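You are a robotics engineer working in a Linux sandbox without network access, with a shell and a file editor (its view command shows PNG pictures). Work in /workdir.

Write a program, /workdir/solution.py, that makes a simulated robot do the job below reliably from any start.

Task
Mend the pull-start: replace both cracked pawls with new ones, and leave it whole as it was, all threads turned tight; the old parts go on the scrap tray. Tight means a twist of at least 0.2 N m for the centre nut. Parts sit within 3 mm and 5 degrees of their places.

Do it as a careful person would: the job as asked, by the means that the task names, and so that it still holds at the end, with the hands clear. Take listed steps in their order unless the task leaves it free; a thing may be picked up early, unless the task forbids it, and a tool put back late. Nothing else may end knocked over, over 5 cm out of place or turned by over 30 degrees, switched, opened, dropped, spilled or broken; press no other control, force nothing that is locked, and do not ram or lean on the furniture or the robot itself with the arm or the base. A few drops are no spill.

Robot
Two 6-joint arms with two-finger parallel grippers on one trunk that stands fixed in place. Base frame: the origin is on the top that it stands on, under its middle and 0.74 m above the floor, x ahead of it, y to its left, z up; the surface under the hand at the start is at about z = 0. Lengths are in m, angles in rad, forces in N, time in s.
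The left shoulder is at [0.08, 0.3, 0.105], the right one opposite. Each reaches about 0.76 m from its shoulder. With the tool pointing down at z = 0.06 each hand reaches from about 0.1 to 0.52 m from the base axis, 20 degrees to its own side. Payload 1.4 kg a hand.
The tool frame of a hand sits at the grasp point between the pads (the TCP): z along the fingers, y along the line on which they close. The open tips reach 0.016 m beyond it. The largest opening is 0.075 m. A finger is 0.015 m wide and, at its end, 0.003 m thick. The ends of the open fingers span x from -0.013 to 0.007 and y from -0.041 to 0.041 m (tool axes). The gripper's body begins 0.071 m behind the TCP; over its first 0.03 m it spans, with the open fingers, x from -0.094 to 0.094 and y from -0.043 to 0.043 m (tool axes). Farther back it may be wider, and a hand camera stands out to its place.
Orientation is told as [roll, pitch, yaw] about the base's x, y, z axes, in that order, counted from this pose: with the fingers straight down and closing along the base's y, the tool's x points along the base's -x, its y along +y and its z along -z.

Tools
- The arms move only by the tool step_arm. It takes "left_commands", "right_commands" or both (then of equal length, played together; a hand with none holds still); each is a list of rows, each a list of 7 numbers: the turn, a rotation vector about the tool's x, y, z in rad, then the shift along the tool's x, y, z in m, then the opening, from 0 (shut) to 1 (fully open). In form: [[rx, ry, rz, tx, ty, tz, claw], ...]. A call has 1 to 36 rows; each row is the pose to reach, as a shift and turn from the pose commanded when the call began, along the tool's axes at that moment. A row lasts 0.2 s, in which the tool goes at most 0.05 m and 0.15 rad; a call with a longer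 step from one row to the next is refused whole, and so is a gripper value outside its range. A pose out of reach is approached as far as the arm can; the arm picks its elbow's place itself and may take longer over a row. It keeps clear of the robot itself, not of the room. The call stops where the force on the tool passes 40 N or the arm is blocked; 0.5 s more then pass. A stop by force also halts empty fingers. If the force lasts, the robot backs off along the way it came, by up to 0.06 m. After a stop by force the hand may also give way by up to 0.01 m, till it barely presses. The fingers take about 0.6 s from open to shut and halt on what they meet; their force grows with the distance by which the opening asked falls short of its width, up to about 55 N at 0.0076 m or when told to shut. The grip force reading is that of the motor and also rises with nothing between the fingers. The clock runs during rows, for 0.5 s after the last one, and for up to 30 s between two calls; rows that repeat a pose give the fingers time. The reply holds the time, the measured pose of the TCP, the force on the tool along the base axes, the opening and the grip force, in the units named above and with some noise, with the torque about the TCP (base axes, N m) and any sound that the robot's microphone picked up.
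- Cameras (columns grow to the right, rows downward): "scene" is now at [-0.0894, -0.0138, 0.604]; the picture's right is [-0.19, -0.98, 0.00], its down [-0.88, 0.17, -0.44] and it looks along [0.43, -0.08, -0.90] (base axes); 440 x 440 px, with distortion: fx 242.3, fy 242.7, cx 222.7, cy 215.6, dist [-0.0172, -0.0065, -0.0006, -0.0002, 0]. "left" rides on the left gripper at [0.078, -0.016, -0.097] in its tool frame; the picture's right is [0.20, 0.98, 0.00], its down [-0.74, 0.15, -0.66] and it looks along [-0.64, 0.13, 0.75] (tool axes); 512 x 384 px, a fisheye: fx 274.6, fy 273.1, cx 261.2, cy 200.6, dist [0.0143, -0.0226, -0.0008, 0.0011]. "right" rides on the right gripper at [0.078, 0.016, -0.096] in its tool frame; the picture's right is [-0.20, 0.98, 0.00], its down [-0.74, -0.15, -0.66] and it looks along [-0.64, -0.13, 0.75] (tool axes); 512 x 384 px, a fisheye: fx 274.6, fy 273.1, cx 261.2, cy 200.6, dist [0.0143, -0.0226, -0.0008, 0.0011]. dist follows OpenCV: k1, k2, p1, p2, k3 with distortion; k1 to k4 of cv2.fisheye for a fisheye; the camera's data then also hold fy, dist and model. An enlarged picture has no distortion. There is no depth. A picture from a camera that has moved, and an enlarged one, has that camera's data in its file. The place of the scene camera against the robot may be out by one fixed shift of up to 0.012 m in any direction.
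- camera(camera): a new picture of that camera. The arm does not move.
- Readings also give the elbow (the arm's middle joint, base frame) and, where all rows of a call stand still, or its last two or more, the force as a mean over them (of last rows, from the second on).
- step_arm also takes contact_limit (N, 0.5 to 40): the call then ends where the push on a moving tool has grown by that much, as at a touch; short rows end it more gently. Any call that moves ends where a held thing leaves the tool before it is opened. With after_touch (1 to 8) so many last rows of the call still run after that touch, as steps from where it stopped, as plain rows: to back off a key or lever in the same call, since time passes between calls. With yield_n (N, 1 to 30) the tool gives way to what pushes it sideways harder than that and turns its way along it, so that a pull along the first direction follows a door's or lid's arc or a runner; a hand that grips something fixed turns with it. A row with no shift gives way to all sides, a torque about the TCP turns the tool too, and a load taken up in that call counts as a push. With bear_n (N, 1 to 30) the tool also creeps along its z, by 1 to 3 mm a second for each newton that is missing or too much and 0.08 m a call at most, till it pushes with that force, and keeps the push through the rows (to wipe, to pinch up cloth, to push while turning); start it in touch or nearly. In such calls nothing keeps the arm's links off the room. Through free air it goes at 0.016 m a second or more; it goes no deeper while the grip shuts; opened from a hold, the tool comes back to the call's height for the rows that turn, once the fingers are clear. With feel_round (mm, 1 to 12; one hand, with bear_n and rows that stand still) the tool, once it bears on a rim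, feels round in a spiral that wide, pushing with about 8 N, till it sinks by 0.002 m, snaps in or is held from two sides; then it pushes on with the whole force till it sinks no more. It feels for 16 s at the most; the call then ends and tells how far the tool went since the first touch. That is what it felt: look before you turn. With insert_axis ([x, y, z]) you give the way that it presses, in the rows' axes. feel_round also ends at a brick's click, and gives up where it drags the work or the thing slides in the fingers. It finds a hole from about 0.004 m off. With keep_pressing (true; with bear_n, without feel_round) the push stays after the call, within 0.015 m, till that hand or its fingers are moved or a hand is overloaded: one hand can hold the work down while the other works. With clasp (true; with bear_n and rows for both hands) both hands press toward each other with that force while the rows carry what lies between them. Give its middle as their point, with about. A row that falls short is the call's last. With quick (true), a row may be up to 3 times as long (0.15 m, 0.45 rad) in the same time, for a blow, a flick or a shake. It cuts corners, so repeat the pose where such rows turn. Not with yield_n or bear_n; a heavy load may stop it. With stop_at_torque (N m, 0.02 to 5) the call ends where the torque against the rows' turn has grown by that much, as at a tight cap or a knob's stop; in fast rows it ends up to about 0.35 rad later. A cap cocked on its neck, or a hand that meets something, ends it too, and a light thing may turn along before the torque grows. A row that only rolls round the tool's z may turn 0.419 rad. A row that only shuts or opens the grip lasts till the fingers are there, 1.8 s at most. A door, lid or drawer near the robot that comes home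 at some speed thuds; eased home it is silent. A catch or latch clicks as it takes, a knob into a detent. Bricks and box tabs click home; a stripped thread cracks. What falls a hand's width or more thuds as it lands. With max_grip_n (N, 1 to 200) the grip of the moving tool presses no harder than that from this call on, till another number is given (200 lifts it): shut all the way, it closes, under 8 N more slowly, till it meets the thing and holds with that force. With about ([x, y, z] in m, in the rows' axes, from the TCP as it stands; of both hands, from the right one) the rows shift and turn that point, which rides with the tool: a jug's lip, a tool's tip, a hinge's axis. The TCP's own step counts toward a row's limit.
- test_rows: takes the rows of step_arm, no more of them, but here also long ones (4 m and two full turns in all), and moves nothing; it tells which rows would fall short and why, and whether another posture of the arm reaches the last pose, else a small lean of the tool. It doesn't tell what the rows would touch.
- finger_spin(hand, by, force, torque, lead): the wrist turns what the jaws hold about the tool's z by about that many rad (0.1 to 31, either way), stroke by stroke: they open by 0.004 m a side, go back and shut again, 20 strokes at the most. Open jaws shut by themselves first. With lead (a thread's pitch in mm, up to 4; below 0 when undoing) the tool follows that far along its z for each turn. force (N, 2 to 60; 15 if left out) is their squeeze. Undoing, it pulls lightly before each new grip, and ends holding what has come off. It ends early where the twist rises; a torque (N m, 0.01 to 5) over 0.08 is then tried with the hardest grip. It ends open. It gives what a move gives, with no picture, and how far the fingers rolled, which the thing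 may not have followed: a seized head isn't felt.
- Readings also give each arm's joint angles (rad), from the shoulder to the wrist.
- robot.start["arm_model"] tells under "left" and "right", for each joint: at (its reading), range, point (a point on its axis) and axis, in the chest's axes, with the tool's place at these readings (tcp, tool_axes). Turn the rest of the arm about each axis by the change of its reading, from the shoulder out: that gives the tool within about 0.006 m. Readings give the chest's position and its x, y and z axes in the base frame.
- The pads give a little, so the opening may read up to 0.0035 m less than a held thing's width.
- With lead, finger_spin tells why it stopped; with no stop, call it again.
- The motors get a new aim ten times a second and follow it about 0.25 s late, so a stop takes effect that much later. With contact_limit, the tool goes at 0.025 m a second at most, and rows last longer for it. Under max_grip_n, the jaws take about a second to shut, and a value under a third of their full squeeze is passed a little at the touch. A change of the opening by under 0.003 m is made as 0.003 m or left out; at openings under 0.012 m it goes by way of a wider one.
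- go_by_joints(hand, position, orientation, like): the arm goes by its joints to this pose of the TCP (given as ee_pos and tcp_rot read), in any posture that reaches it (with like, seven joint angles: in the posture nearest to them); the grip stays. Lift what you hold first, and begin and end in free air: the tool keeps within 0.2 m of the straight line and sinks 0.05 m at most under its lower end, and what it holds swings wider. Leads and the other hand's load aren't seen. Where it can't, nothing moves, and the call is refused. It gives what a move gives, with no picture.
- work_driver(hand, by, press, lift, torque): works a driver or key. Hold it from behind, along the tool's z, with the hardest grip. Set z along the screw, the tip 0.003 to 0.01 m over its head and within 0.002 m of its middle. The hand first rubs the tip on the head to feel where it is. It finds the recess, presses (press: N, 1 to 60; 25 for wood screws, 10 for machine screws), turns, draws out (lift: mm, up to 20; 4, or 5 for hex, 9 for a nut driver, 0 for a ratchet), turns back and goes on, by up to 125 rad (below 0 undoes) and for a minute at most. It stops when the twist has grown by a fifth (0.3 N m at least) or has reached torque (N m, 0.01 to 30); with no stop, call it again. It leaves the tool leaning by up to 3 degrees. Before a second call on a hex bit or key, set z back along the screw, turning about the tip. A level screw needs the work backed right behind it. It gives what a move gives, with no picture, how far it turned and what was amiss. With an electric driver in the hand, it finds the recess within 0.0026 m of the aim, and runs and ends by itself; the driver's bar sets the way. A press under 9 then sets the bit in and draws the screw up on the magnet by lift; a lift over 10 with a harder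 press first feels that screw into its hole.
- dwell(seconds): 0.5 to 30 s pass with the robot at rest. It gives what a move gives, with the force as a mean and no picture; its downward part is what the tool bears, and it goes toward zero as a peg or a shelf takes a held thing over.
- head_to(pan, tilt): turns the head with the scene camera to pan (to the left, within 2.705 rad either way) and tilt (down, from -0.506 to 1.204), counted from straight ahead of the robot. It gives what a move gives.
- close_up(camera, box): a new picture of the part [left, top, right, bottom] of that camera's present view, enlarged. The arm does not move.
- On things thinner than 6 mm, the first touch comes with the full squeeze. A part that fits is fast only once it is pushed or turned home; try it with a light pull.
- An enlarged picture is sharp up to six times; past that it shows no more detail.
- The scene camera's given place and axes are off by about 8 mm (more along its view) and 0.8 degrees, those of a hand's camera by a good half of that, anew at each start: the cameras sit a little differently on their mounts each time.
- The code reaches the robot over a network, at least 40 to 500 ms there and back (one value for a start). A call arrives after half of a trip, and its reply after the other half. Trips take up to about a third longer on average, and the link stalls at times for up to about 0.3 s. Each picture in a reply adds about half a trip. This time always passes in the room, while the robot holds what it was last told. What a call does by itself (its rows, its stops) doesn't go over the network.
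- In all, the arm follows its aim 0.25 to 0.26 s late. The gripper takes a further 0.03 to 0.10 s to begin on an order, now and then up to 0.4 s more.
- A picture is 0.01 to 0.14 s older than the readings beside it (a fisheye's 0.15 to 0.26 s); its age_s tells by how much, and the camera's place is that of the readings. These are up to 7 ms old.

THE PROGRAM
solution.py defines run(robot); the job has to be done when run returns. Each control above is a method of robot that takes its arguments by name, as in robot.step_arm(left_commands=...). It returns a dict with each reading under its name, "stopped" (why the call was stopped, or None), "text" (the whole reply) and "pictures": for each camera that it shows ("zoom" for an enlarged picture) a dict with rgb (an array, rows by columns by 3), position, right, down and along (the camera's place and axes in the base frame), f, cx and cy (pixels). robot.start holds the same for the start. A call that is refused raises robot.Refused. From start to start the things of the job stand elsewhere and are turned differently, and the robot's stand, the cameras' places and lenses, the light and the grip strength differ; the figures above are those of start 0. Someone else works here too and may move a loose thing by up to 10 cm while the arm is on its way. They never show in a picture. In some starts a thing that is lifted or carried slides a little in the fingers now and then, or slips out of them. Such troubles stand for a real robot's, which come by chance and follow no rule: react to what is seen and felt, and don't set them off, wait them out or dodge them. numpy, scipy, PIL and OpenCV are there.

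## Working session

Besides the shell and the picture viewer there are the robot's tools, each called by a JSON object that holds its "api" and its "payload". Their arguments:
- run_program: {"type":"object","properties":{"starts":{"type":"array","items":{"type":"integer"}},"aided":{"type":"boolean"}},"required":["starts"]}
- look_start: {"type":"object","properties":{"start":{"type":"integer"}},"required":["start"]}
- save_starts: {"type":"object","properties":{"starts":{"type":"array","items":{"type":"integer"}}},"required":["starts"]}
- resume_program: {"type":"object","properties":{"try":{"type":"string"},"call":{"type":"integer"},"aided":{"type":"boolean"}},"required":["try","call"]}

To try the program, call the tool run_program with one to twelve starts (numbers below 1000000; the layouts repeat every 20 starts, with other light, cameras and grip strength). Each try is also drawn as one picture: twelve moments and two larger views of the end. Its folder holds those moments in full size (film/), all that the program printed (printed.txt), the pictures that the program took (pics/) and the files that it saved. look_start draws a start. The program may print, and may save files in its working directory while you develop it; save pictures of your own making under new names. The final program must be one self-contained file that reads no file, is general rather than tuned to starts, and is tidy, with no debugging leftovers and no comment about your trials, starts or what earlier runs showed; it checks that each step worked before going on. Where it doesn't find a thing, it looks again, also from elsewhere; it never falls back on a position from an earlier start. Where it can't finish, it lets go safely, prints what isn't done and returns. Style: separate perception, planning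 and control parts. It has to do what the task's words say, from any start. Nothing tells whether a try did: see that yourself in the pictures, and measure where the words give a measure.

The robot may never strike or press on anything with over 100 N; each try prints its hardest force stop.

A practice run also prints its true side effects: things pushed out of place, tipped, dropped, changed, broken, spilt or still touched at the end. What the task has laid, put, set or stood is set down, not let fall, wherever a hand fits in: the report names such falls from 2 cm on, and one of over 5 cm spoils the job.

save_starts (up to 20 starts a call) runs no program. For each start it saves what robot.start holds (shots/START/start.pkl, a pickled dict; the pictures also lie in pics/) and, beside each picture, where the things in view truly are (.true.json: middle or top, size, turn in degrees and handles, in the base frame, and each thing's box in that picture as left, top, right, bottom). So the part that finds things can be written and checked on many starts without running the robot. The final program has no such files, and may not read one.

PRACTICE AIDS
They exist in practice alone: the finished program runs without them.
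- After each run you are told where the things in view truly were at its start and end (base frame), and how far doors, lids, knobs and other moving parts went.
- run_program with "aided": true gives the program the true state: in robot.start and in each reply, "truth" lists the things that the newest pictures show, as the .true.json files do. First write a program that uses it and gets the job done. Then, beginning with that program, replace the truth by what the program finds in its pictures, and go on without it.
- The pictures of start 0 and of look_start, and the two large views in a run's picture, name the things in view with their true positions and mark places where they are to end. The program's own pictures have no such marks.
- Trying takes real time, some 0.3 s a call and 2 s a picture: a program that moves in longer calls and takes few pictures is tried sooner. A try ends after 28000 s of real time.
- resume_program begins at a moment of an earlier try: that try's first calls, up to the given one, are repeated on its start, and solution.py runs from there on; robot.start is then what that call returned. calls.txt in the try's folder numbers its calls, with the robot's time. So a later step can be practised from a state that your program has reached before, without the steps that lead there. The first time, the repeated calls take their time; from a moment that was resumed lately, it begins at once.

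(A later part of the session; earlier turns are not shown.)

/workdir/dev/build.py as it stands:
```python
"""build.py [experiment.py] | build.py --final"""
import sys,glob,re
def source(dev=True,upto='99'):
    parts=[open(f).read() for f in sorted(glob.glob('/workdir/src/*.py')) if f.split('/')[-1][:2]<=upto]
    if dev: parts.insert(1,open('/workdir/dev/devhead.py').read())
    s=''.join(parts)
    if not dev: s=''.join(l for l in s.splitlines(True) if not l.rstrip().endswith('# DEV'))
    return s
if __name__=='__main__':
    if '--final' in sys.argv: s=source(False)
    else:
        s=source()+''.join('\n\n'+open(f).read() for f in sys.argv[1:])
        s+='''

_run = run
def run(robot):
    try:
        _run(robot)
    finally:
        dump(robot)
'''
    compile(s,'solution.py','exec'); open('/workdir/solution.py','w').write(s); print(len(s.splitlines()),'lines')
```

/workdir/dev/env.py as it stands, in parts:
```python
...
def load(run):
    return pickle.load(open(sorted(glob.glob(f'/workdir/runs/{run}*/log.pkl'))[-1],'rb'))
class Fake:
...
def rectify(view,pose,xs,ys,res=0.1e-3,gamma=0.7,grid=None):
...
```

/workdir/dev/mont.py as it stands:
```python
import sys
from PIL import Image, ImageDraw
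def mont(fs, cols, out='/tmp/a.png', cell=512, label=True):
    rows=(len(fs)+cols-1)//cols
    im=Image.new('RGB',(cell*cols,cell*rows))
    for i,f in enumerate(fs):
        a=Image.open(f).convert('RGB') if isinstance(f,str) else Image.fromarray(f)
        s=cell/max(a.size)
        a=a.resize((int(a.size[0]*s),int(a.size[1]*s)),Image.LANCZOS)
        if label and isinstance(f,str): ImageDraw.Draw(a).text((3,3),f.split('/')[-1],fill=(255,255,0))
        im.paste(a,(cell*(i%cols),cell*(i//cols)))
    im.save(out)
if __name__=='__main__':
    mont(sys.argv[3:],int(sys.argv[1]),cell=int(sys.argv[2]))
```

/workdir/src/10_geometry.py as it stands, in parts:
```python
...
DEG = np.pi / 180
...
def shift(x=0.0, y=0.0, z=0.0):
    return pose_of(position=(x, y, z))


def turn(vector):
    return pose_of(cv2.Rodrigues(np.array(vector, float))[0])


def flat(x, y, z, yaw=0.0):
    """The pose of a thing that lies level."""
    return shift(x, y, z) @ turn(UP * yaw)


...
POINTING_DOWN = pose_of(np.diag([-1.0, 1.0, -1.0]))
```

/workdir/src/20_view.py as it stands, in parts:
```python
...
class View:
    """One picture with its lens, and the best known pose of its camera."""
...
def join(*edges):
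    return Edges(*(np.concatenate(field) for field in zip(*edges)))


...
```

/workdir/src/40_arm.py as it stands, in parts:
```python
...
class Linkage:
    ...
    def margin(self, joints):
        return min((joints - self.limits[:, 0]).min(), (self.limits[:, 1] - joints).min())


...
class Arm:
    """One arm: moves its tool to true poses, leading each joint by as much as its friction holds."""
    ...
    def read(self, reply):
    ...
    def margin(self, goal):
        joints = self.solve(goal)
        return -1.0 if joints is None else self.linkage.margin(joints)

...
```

View /tmp/a.png

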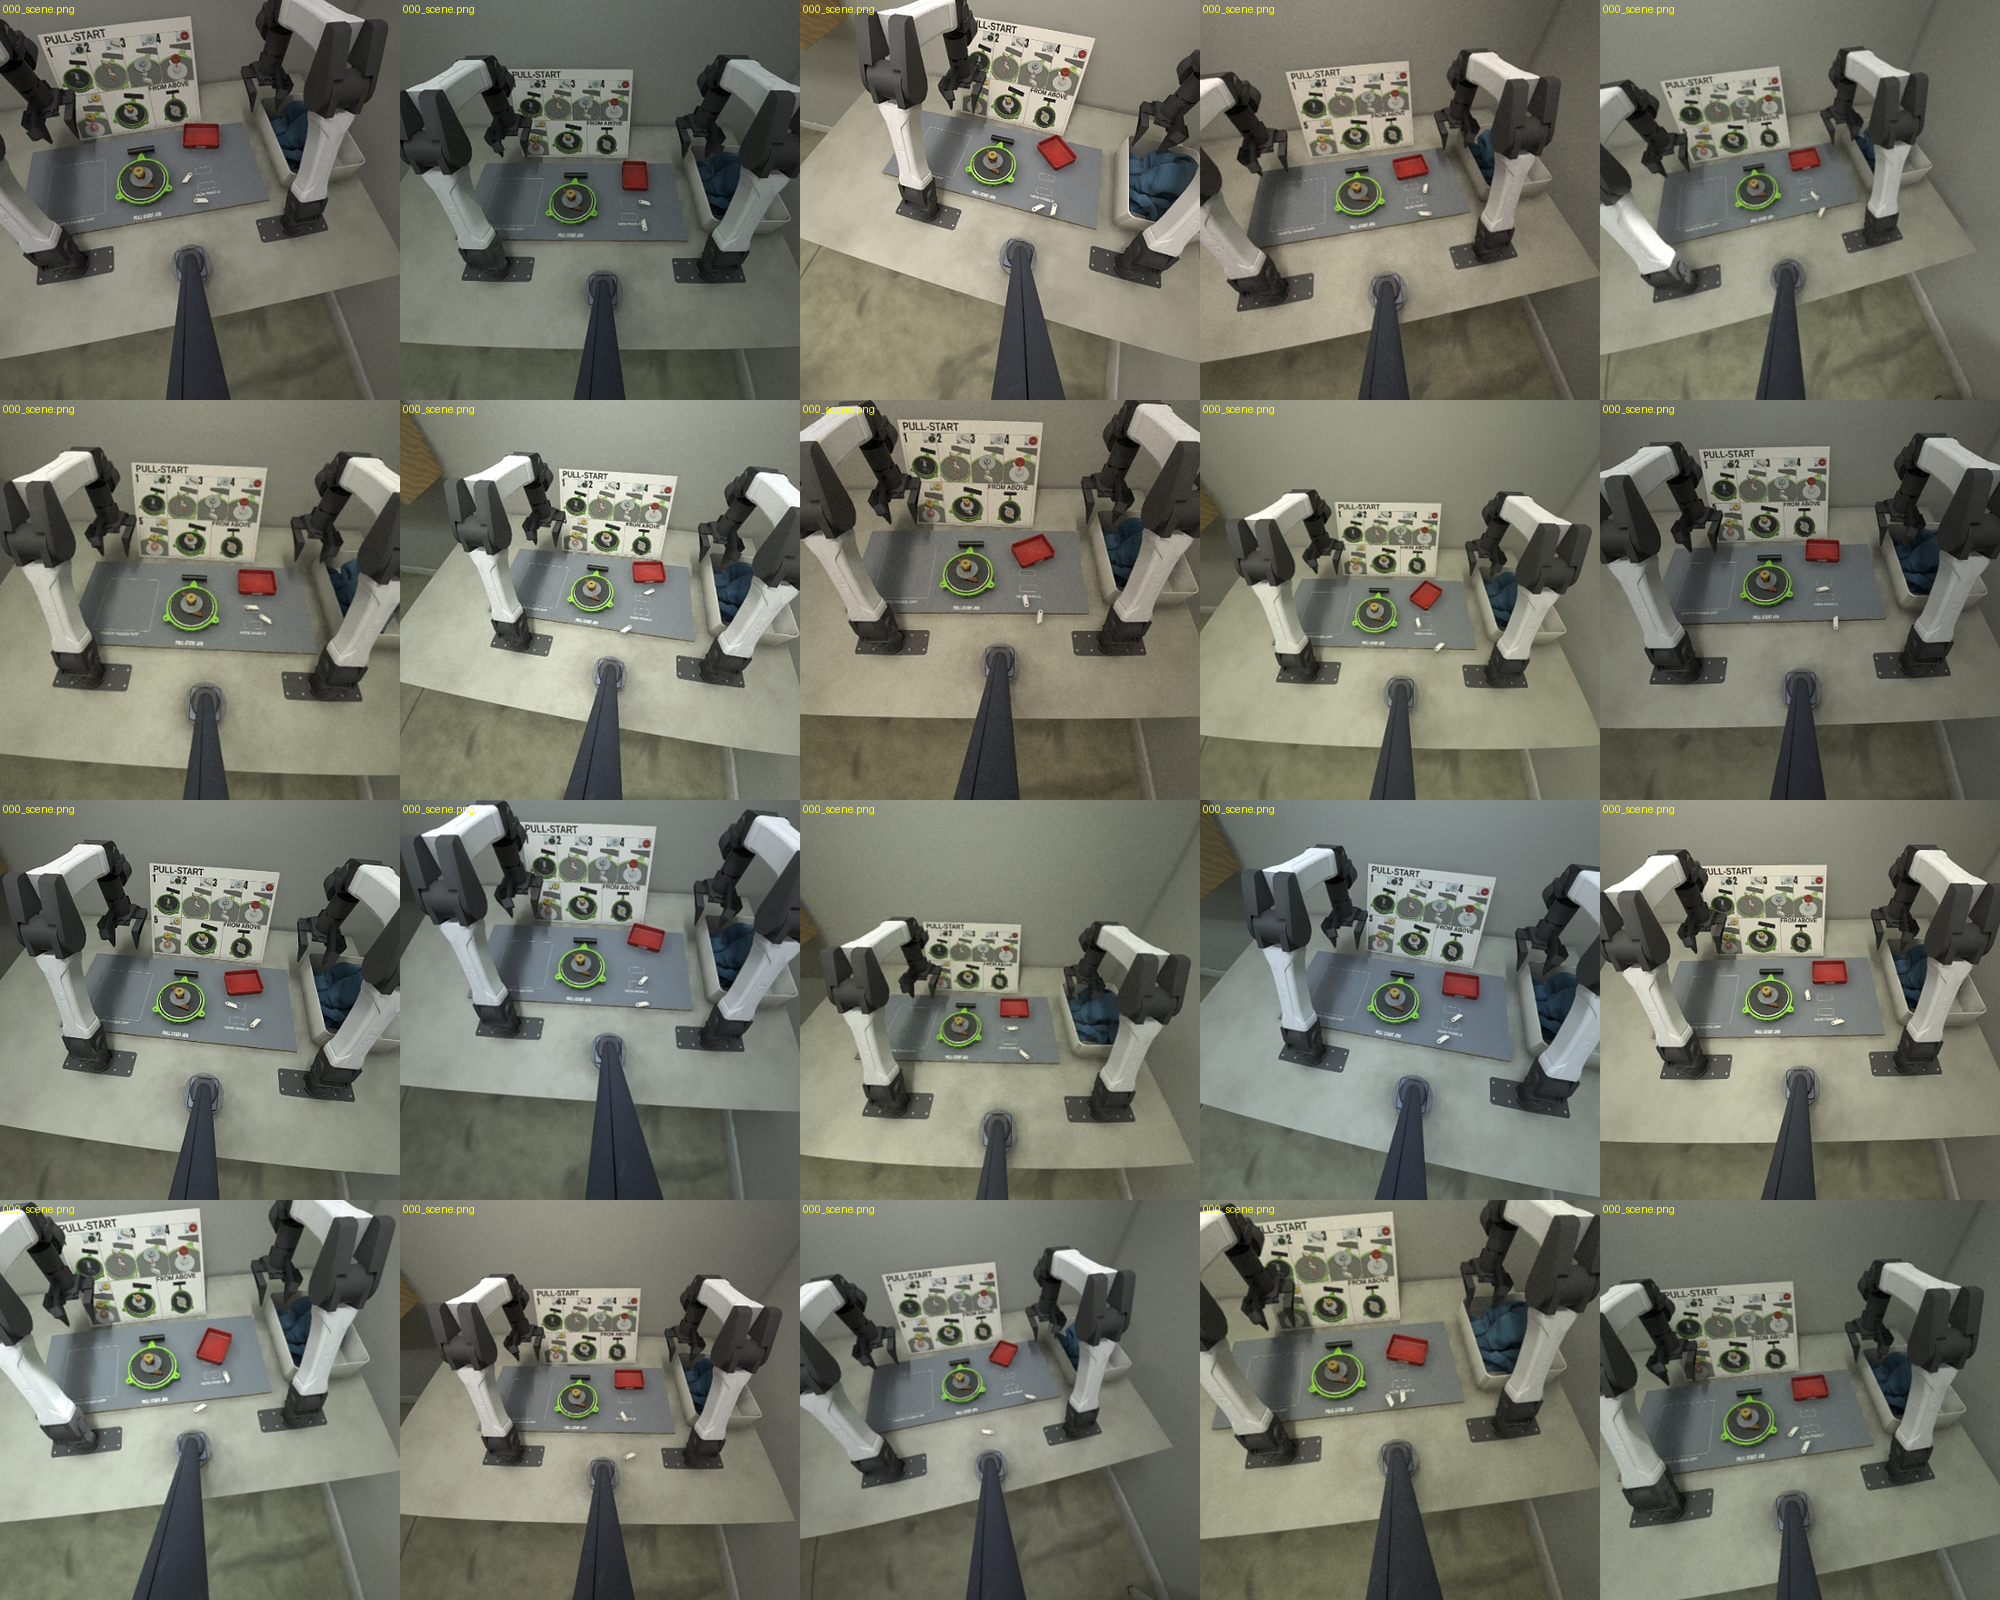

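```bash
cd /workdir; python3 - <<'E'
exec(open('dev/env.py').read())
import json
for s in range(20):
    T=json.load(open(glob.glob(f'shots/{s}/pics/*scene*.true.json')[0]))
    T=T if isinstance(T,list) else T.get('things',T)
    st=pickle.load(open(f'shots/{s}/start.pkl','rb')); R=Arm(Fake(st),'right'); L=Arm(Fake(st),'left')
    out=[]
    for t in T:
        if 'white' in t['name']:
            x,y,z=t['centre']; m=[round(A.margin(flat(x,y,z+0.012,(t['yaw']+k)*DEG)@POINTING_DOWN),2) for A in (R,L) for k in (0,180)]
            out.append(f"{np.round(np.array(t['centre'])*1000).astype(int)} y{t['yaw']} t{t['tilt']} {m}")
    print(s,' | '.join(out))
print(L.linkage.limits, L.linkage.points, L.linkage.axes)
for x in (0.265,0.315):
  for y in (0.05,0.1,0.15):
    for sg,yaw in ((-1,-105),(1,75),(1,80)):
        print(x,y,yaw,[ (lean,[round(L.margin(flat(x+sg*0.029,y+sg*0.014,z,yaw*DEG)@POINTING_DOWN@turn([0,lean*DEG,0])),2) for z in (0.059,0.085,0.1)]) for lean in (-20,-10,0,10,20)])
E
```

```text
0 [255 -30  17] y138.0 t0 [np.float64(0.56), np.float64(0.51), np.float64(-0.74), np.float64(0.39)] | [175 -58  17] y-99.0 t0 [np.float64(-0.74), np.float64(0.59), np.float64(0.42), np.float64(-0.55)]
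1 [ 191 -127   17] y5.0 t0 [np.float64(0.61), np.float64(-0.07), np.float64(0.3), np.float64(0.36)] | [ 272 -137   17] y-106.0 t0 [np.float64(-0.33), np.float64(0.59), -1.0, np.float64(-0.29)]
2 [160 -26  17] y-49.0 t0 [np.float64(0.13), np.float64(0.58), np.float64(0.49), np.float64(-0.6)] | [166 -73  17] y176.0 t0 [np.float64(0.29), np.float64(0.61), np.float64(0.25), np.float64(0.45)]
3 [ 308 -179   17] y-21.0 t0 [np.float64(0.59), np.float64(-0.13), -1.0, np.float64(-0.3)] | [ 211 -153   17] y78.0 t0 [np.float64(0.61), np.float64(-0.36), np.float64(-0.5), -1.0]
4 [ 184 -156   12] y-42.0 t24 [np.float64(0.61), np.float64(0.61), np.float64(-0.05), np.float64(-0.46)] | [ 250 -149   17] y24.0 t0 [np.float64(0.6), np.float64(-0.77), np.float64(0.15), np.float64(0.14)]
5 [ 241 -171   17] y-127.0 t0 [np.float64(-0.7), np.float64(0.61), -1.0, np.float64(0.01)] | [ 280 -134   17] y-90.0 t0 [np.float64(-0.02), np.float64(0.59), -1.0, np.float64(-0.57)]
6 [149 -35  17] y131.0 t0 [np.float64(0.59), np.float64(0.1), np.float64(-0.56), np.float64(0.48)] | [ 305 -105   17] y125.0 t0 [np.float64(0.58), np.float64(0.57), np.float64(-1.01), -1.0]
7 [ 132 -112   12] y172.0 t25 [np.float64(0.48), np.float64(0.63), np.float64(0.28), np.float64(0.39)] | [179 -73  17] y10.0 t0 [np.float64(0.6), np.float64(-0.02), np.float64(0.46), np.float64(0.47)]
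8 [ 148 -127   17] y-46.0 t0 [np.float64(0.38), np.float64(0.6), np.float64(0.23), np.float64(-0.46)] | [238 -58  17] y12.0 t0 [np.float64(0.56), np.float64(-0.25), np.float64(0.43), np.float64(0.35)]
9 [299 -76  17] y-77.0 t0 [np.float64(0.09), np.float64(0.54), np.float64(0.16), np.float64(-0.71)] | [ 184 -105   13] y-2.0 t21 [np.float64(0.63), np.float64(0.14), np.float64(0.37), np.float64(0.26)]
10 [ 219 -137   17] y-40.0 t0 [np.float64(0.61), np.float64(0.61), np.float64(0.03), np.float64(-0.51)] | [274 -63  17] y-105.0 t0 [np.float64(-0.54), np.float64(0.53), np.float64(0.31), np.float64(-0.21)]
11 [151 -99  17] y-76.0 t0 [np.float64(-0.27), np.float64(0.61), np.float64(0.31), np.float64(-1.06)] | [ 235 -103   17] y-39.0 t0 [np.float64(0.61), np.float64(0.61), np.float64(0.21), np.float64(-0.55)]
12 [221 -83  17] y48.0 t0 [np.float64(0.58), np.float64(-0.97), np.float64(0.15), np.float64(0.37)] | [325 -46  17] y97.0 t0 [np.float64(0.47), np.float64(-0.05), np.float64(-0.49), np.float64(0.23)]
13 [171 -62  17] y-46.0 t0 [np.float64(0.29), np.float64(0.61), np.float64(0.41), np.float64(-0.55)] | [250 -99  17] y-43.0 t0 [np.float64(0.61), np.float64(0.61), np.float64(0.18), np.float64(-0.67)]
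14 [284 -26  17] y8.0 t0 [np.float64(0.48), np.float64(-0.24), np.float64(0.42), np.float64(0.13)] | [ 184 -116   17] y-73.0 t0 [np.float64(-0.02), np.float64(0.61), np.float64(0.21), np.float64(-1.07)]
15 [ 207 -126   17] y-168.0 t0 [np.float64(-0.28), np.float64(0.61), np.float64(0.33), np.float64(0.3)] | [121 -33   6] y-63.0 t0 [np.float64(-0.27), np.float64(0.63), np.float64(0.53), np.float64(-0.75)]
16 [204 -75  17] y26.0 t0 [np.float64(0.59), np.float64(-0.44), np.float64(0.46), np.float64(0.44)] | [ 62 -88   6] y-65.0 t0 [np.float64(-0.53), np.float64(0.66), np.float64(0.43), np.float64(-0.6)]
17 [117  -9   6] y71.0 t0 [np.float64(0.6), np.float64(-0.92), np.float64(-0.49), np.float64(0.58)] | [ 212 -189   17] y65.0 t0 [np.float64(0.61), np.float64(-0.44), np.float64(-0.28), -1.0]
18 [178 -33  17] y178.0 t0 [np.float64(0.25), np.float64(0.59), np.float64(0.23), np.float64(0.51)] | [169   4  17] y-160.0 t0 [np.float64(-0.09), np.float64(0.54), np.float64(0.58), np.float64(0.58)]
19 [165 -58  17] y-32.0 t0 [np.float64(0.51), np.float64(0.61), np.float64(0.44), np.float64(-0.27)] | [218 -29  17] y-43.0 t0 [np.float64(0.41), np.float64(0.57), np.float64(0.44), np.float64(-0.66)]
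[[-2.58  3.02]
 [-1.54  2.06]
 [ 0.03  3.05]
 [-1.54  1.54]
 [ 0.03  3.11]
 [-2.06  2.06]] [[0.06 0.3  0.06]
 [0.08 0.3  0.1 ]
 [0.19 0.3  0.34]
 [0.44 0.3  0.35]
 [0.48 0.3  0.27]
 [0.44 0.3  0.24]] [[ 0.    0.   -1.  ]
 [ 0.01  1.    0.  ]
 [ 0.01  1.    0.  ]
 [ 0.01  1.    0.  ]
 [ 1.   -0.01 -0.  ]
 [ 0.    0.01  1.  ]]
0.265 0.05 -105 [(-20, [np.float64(0.7), np.float64(0.6), np.float64(0.54)]), (-10, [np.float64(0.57), np.float64(0.47), np.float64(0.41)]), (0, [np.float64(0.43), np.float64(0.33), np.float64(0.28)]), (10, [np.float64(0.29), np.float64(0.19), np.float64(0.14)]), (20, [np.float64(0.14), np.float64(0.04), np.float64(-0.01)])]
0.265 0.05 75 [(-20, [np.float64(-0.11), np.float64(-0.11), np.float64(-0.11)]), (-10, [np.float64(-0.01), np.float64(-0.01), np.float64(-0.01)]), (0, [np.float64(0.08), np.float64(0.08), np.float64(0.08)]), (10, [np.float64(0.16), np.float64(0.16), np.float64(0.16)]), (20, [np.float64(0.24), np.float64(0.24), np.float64(0.24)])]
0.265 0.05 80 [(-20, [np.float64(-0.19), np.float64(-0.19), np.float64(-0.19)]), (-10, [np.float64(-0.1), np.float64(-0.1), np.float64(-0.1)]), (0, [np.float64(-0.01), np.float64(-0.01), np.float64(-0.01)]), (10, [np.float64(0.07), np.float64(0.07), np.float64(0.07)]), (20, [np.float64(0.14), np.float64(0.14), np.float64(0.14)])]
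0.265 0.1 -105 [(-20, [np.float64(0.67), np.float64(0.57), np.float64(0.51)]), (-10, [np.float64(0.58), np.float64(0.47), np.float64(0.41)]), (0, [np.float64(0.47), np.float64(0.37), np.float64(0.31)]), (10, [np.float64(0.36), np.float64(0.26), np.float64(0.2)]), (20, [np.float64(0.24), np.float64(0.14), np.float64(0.09)])]
0.265 0.1 75 [(-20, [np.float64(0.01), np.float64(0.01), np.float64(0.01)]), (-10, [np.float64(0.12), np.float64(0.12), np.float64(0.12)]), (0, [np.float64(0.22), np.float64(0.22), np.float64(0.22)]), (10, [np.float64(0.32), np.float64(0.32), np.float64(0.32)]), (20, [np.float64(0.41), np.float64(0.41), np.float64(0.41)])]
0.265 0.1 80 [(-20, [np.float64(-0.08), np.float64(-0.08), np.float64(-0.08)]), (-10, [np.float64(0.03), np.float64(0.03), np.float64(0.03)]), (0, [np.float64(0.13), np.float64(0.13), np.float64(0.13)]), (10, [np.float64(0.22), np.float64(0.22), np.float64(0.22)]), (20, [np.float64(0.31), np.float64(0.31), np.float64(0.31)])]
0.265 0.15 -105 [(-20, [np.float64(0.61), np.float64(0.5), np.float64(0.44)]), (-10, [np.float64(0.56), np.float64(0.45), np.float64(0.39)]), (0, [np.float64(0.49), np.float64(0.38), np.float64(0.32)]), (10, [np.float64(0.4), np.float64(0.3), np.float64(0.24)]), (20, [np.float64(0.31), np.float64(0.21), np.float64(0.15)])]
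0.265 0.15 75 [(-20, [np.float64(0.15), np.float64(0.15), np.float64(0.15)]), (-10, [np.float64(0.27), np.float64(0.27), np.float64(0.26)]), (0, [np.float64(0.39), np.float64(0.38), np.float64(0.32)]), (10, [np.float64(0.49), np.float64(0.42), np.float64(0.36)]), (20, [np.float64(0.55), np.float64(0.44), np.float64(0.38)])]
0.265 0.15 80 [(-20, [np.float64(0.06), np.float64(0.06), np.float64(0.06)]), (-10, [np.float64(0.18), np.float64(0.18), np.float64(0.18)]), (0, [np.float64(0.3), np.float64(0.3), np.float64(0.3)]), (10, [np.float64(0.41), np.float64(0.41), np.float64(0.38)]), (20, [np.float64(0.51), np.float64(0.48), np.float64(0.41)])]
0.315 0.05 -105 [(-20, [np.float64(0.64), np.float64(0.54), np.float64(0.48)]), (-10, [np.float64(0.52), np.float64(0.42), np.float64(0.37)]), (0, [np.float64(0.4), np.float64(0.3), np.float64(0.24)]), (10, [np.float64(0.26), np.float64(0.16), np.float64(0.1)]), (20, [np.float64(0.11), np.float64(0.02), np.float64(-0.04)])]
0.315 0.05 75 [(-20, [np.float64(-0.01), np.float64(-0.01), np.float64(-0.01)]), (-10, [np.float64(0.09), np.float64(0.09), np.float64(0.09)]), (0, [np.float64(0.17), np.float64(0.17), np.float64(0.17)]), (10, [np.float64(0.25), np.float64(0.25), np.float64(0.25)]), (20, [np.float64(0.31), np.float64(0.31), np.float64(0.31)])]
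0.315 0.05 80 [(-20, [np.float64(-0.09), np.float64(-0.09), np.float64(-0.09)]), (-10, [np.float64(-0.0), np.float64(-0.0), np.float64(-0.0)]), (0, [np.float64(0.08), np.float64(0.08), np.float64(0.08)]), (10, [np.float64(0.15), np.float64(0.15), np.float64(0.15)]), (20, [np.float64(0.21), np.float64(0.21), np.float64(0.21)])]
0.315 0.1 -105 [(-20, [np.float64(0.63), np.float64(0.52), np.float64(0.46)]), (-10, [np.float64(0.54), np.float64(0.44), np.float64(0.38)]), (0, [np.float64(0.45), np.float64(0.35), np.float64(0.29)]), (10, [np.float64(0.34), np.float64(0.25), np.float64(0.19)]), (20, [np.float64(0.23), np.float64(0.13), np.float64(0.08)])]
0.315 0.1 75 [(-20, [np.float64(0.11), np.float64(0.11), np.float64(0.11)]), (-10, [np.float64(0.21), np.float64(0.21), np.float64(0.21)]), (0, [np.float64(0.3), np.float64(0.3), np.float64(0.3)]), (10, [np.float64(0.38), np.float64(0.38), np.float64(0.36)]), (20, [np.float64(0.46), np.float64(0.46), np.float64(0.41)])]
0.315 0.1 80 [(-20, [np.float64(0.02), np.float64(0.02), np.float64(0.02)]), (-10, [np.float64(0.12), np.float64(0.12), np.float64(0.12)]), (0, [np.float64(0.21), np.float64(0.21), np.float64(0.21)]), (10, [np.float64(0.29), np.float64(0.29), np.float64(0.29)]), (20, [np.float64(0.37), np.float64(0.37), np.float64(0.37)])]
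0.315 0.15 -105 [(-20, [np.float64(0.58), np.float64(0.48), np.float64(0.42)]), (-10, [np.float64(0.54), np.float64(0.43), np.float64(0.37)]), (0, [np.float64(0.48), np.float64(0.37), np.float64(0.32)]), (10, [np.float64(0.4), np.float64(0.3), np.float64(0.24)]), (20, [np.float64(0.32), np.float64(0.22), np.float64(0.16)])]
0.315 0.15 75 [(-20, [np.float64(0.24), np.float64(0.24), np.float64(0.2)]), (-10, [np.float64(0.35), np.float64(0.32), np.float64(0.26)]), (0, [np.float64(0.44), np.float64(0.37), np.float64(0.31)]), (10, [np.float64(0.5), np.float64(0.4), np.float64(0.34)]), (20, [np.float64(0.52), np.float64(0.41), np.float64(0.36)])]
0.315 0.15 80 [(-20, [np.float64(0.15), np.float64(0.15), np.float64(0.15)]), (-10, [np.float64(0.26), np.float64(0.26), np.float64(0.25)]), (0, [np.float64(0.36), np.float64(0.36), np.float64(0.31)]), (10, [np.float64(0.45), np.float64(0.42), np.float64(0.36)]), (20, [np.float64(0.54), np.float64(0.45), np.float64(0.39)])]
```

```bash
cd /workdir; grep -v "^rim\|^lag\|^fing" runs/007_start3/notes.txt | cut -c1-230 | head -32; python3 - <<'E'
exec(open('dev/env.py').read())
L=load('007_start3')['log']
P=[e for e in L if e['kind']=='play']
d=np.array([[ (e['aims'][-1]-e['q'])[5]*1e3, e['M'][2]] for e in P]); 
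print(np.polyfit(d[:,0],d[:,1],1)); print(np.round(d[:60].T,2))
print(P[28]['text'])
E
```

```text
0 0.14 end [ 0.43 -0.27  0.12  0.85  0.13 -0.52] F [ 3.3 -1.   1.8] M [ 0.01  0.11 -0.04] w 26.9 28.6 rose 0.2 [-1.7  0.9 -3.9] []
   housing moved [0.67 0.63 0.32]  dt 12.400000000000006
1 0.27 end [ 0.01  0.18  0.58  1.3   0.44 -1.07] F [ 3.1 -0.9  3.1] M [-0.05 -0.04 -0.04] w 26.9 27.7 rose 0.5 [-1.3 -0.4 -3.1] []
   housing moved [-0.14 -0.18  0.19]  dt 9.599999999999994
2 0.4 end [-0.12 -0.17  0.39  1.02  0.72 -0.09] F [ 4.1 -1.6  0.4] M [ 0.08  0.23 -0.06] w 26.2 19.7 rose 0.0 [-1.7 -0.3 -5. ] []
   housing moved [ 0.31 -0.36  0.2 ] [([0.314, 0.05, 0.081], 172.0)] dt 8.200000000000003
3 0.14 end [-0.03 -0.12  0.77  1.15  0.49 -1.09] F [ 1.7 -1.1  1.1] M [ 0.   -0.07 -0.08] w 26.2 21.4 rose 0.4 [-1.4  0.3 -4.4] []
   housing moved [ 0.09 -0.07  0.22]  dt 12.200000000000003
4 0.27 end [ 0.2   0.03  0.42  1.76  0.59 -0.85] F [ 1.9 -0.4  1. ] M [ 0.03  0.14 -0.08] w 26.6 27.8 rose 0.4 [ 0.5 -1.  -2.7] []
   housing moved [-0.   -0.11  0.15]  dt 9.5
5 0.4 end [-0.17 -0.23  0.87  1.73 -0.12  0.45] F [ 2.9 -0.3  0.3] M [-0.12 -0.1  -0.02] w 26.9 28.1 rose 0.2 [-1.9  0.7 -3.9] []
   housing moved [0.53 0.22 0.04] [([0.314, 0.051, 0.083], 82.0)] dt 8.600000000000009
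6 0.14 end [ 0.21  0.15  0.58  2.45 -0.16 -1.04] F [ 1.2 -2.2  1.9] M [ 0.   -0.07 -0.04] w 26.9 27.9 rose 0.1 [-2.4  1.6 -3.9] []
   housing moved [ 0.37  0.27 -0.2 ]  dt 12.299999999999997
7 0.27 end [ 0.25  0.21  0.66  2.01 -0.18 -0.9 ] F [ 2.5 -2.   1.5] M [ 0.08  0.13 -0.07] w 26.2 20.5 rose 0.5 [ 0.1 -1.2 -4.7] []
   housing moved [-0.13 -1.2  -0.34]  dt 9.599999999999994
8 0.4 end [ 0.1  -0.42  0.51 -0.31 -0.28 -0.68] F [ 2.6 -1.7  0.5] M [-0.07  0.02 -0.06] w 26.2 21.6 rose 0.6 [-1.9  0.2 -4.7] []
   housing moved [1.01 0.39 1.97] [([0.314, 0.052, 0.085], -13.0)] dt 8.199999999999989
9 0.14 end [ 0.52  0.21  0.42  2.61 -0.3  -1.08] F [ 2.7 -1.   1. ] M [ 0.01  0.05 -0.07] w 26.6 27.6 rose 0.2 [-1.6  0.1 -3.8] []
   housing moved [ 0.54 -0.02 -0.47]  dt 12.200000000000017
10 0.27 end [ 0.11  0.12  0.64  1.58  0.42 -1.49] F [ 0.3  0.2 -0.2] M [-0.02  0.07 -0.03] w 26.9 27.5 rose 4.2 [-0.1  0.1 -1.4] []
[([0.313, 0.053, 0.101], 47.0)]
laid 0.0019679850384086844 [ 0.5 -0.9  0.7]
grip 0.0266 16.6
laid 0.0008584931886579938 [-0.9  0.8  0.8]
grip 0.0227 16.4
laid 0.0020523645833297535 [ 0.9 -0.4  1.8]
[-0.   -0.01]
[[ -1.34   6.8    0.53  13.44 -13.96  -3.95  -2.65  -0.39   0.86   5.83  -1.58  -2.32  -1.44   0.96  -1.27   0.04  -1.15   0.5   -1.03  -1.93  -2.7   -0.24  -1.99  -1.03  -1.39  -2.47  -0.89  14.93   4.86  -8.62  -8.14
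    1.54  14.7   14.58  -6.28  -3.62  -0.77   9.66  -7.22  -6.23  -4.6   14.84  13.38  -5.72  -7.12  -3.32   7.16   5.32  -6.36 -10.54  -3.34  12.26  -6.18  -7.87  -2.88  12.49   7.71  -5.45 -10.95  -2.12]
 [ -0.01  -0.04   0.03  -0.02   0.04   0.02   0.02  -0.04   0.    -0.03   0.    -0.03   0.01  -0.01   0.04   0.01   0.     0.05   0.01  -0.01  -0.06   0.    -0.02   0.01  -0.02   0.    -0.01  -0.05  -0.04   0.02   0.01
   -0.04  -0.01  -0.04   0.01   0.03   0.01  -0.06  -0.01   0.03   0.02  -0.04  -0.08   0.04   0.02   0.04  -0.08  -0.08   0.06   0.04  -0.01  -0.02  -0.01   0.01  -0.01  -0.06  -0.04  -0.01   0.     0.01]]
time_s: 62.8
left_ee_pos: [0.3158, 0.056, 0.0893]
left_tcp_rot: [0.052, 0.019, 1.051]
left_ft_force: [3.3, -1.0, 1.8]
left_moment: [0.01, 0.11, -0.04]
left_grip_width: 0.0269
left_grasp_force: 28.6
left_joint angles: [0.627, 0.335, 0.0, 1.58, 1.278, 1.546, 1.676]
left_elbow: [0.1461, 0.237, 0.354]
right_ee_pos: [0.3925, -0.2955, 0.1265]
right_tcp_rot: [0.007, 0.031, 0.0]
right_ft_force: [0.5, -1.1, 0.7]
right_moment: [-0.01, 0.02, 0.01]
right_grip_width: 0.0749
right_grasp_force: 0.2
right_joint angles: [0.009, 0.442, 0.0, 1.285, 1.447, 1.562, 0.009]
right_elbow: [0.193, -0.2989, 0.3442]
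left joints allow a turn about the tool's z of: [3.84, -0.349]
chest position: [0.0003, -0.0001, 0.1051]
chest axes: [[1.0, 0.0, 0.0], [0.0, 1.0, 0.0], [0.0, 0.0, 1.0]]
head pan, tilt: [-0.197, 0.99]
```

```bash
cd /workdir; python3 - <<'E'
exec(open('dev/env.py').read())
import json
ims=[]
for r in sorted(glob.glob('runs/*')):
    print(r,len(glob.glob(r+'/pics/*.png')),[f.split('/')[-1] for f in glob.glob(r+'/*') if 'pics' not in f][:8])
st=pickle.load(open('shots/1/start.pkl','rb')); v=View(st['pictures']['scene'])
ims.append(rectify(v,shift(0,0,0.0),(-0.1,0.6),(-0.45,0.5),1e-3,grid=0.05))
st=pickle.load(open('shots/9/start.pkl','rb')); v=View(st['pictures']['scene'])
ims.append(rectify(v,shift(0,0,0.0),(-0.1,0.6),(-0.45,0.5),1e-3,grid=0.05))
mont(ims,2,cell=950)
E
```

```text
runs/002_start1 3 []
runs/003_start1 13 ['film', 'calls.txt', 'solution.py', 'printed.txt', 'film.png']
runs/004_start1 8 ['film', 'calls.txt', 'solution.py', 'printed.txt', 'film.png']
runs/005_start1 40 ['film', 'calls.txt', 'solution.py', 'printed.txt', 'log.pkl', 'film.png']
runs/005_start2 40 ['film', 'calls.txt', 'solution.py', 'printed.txt', 'log.pkl', 'film.png']
runs/005_start3 40 ['film', 'calls.txt', 'solution.py', 'printed.txt', 'log.pkl', 'film.png']
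runs/006_start1 25 ['film', 'calls.txt', 'solution.py', 'notes.txt', 'printed.txt', 'log.pkl', 'film.png']
runs/007_start2 72 ['film', 'calls.txt', 'solution.py', 'notes.txt', 'printed.txt', 'log.pkl', 'film.png']
runs/007_start3 67 ['film', 'calls.txt', 'solution.py', 'notes.txt', 'printed.txt', 'log.pkl', 'film.png']
```

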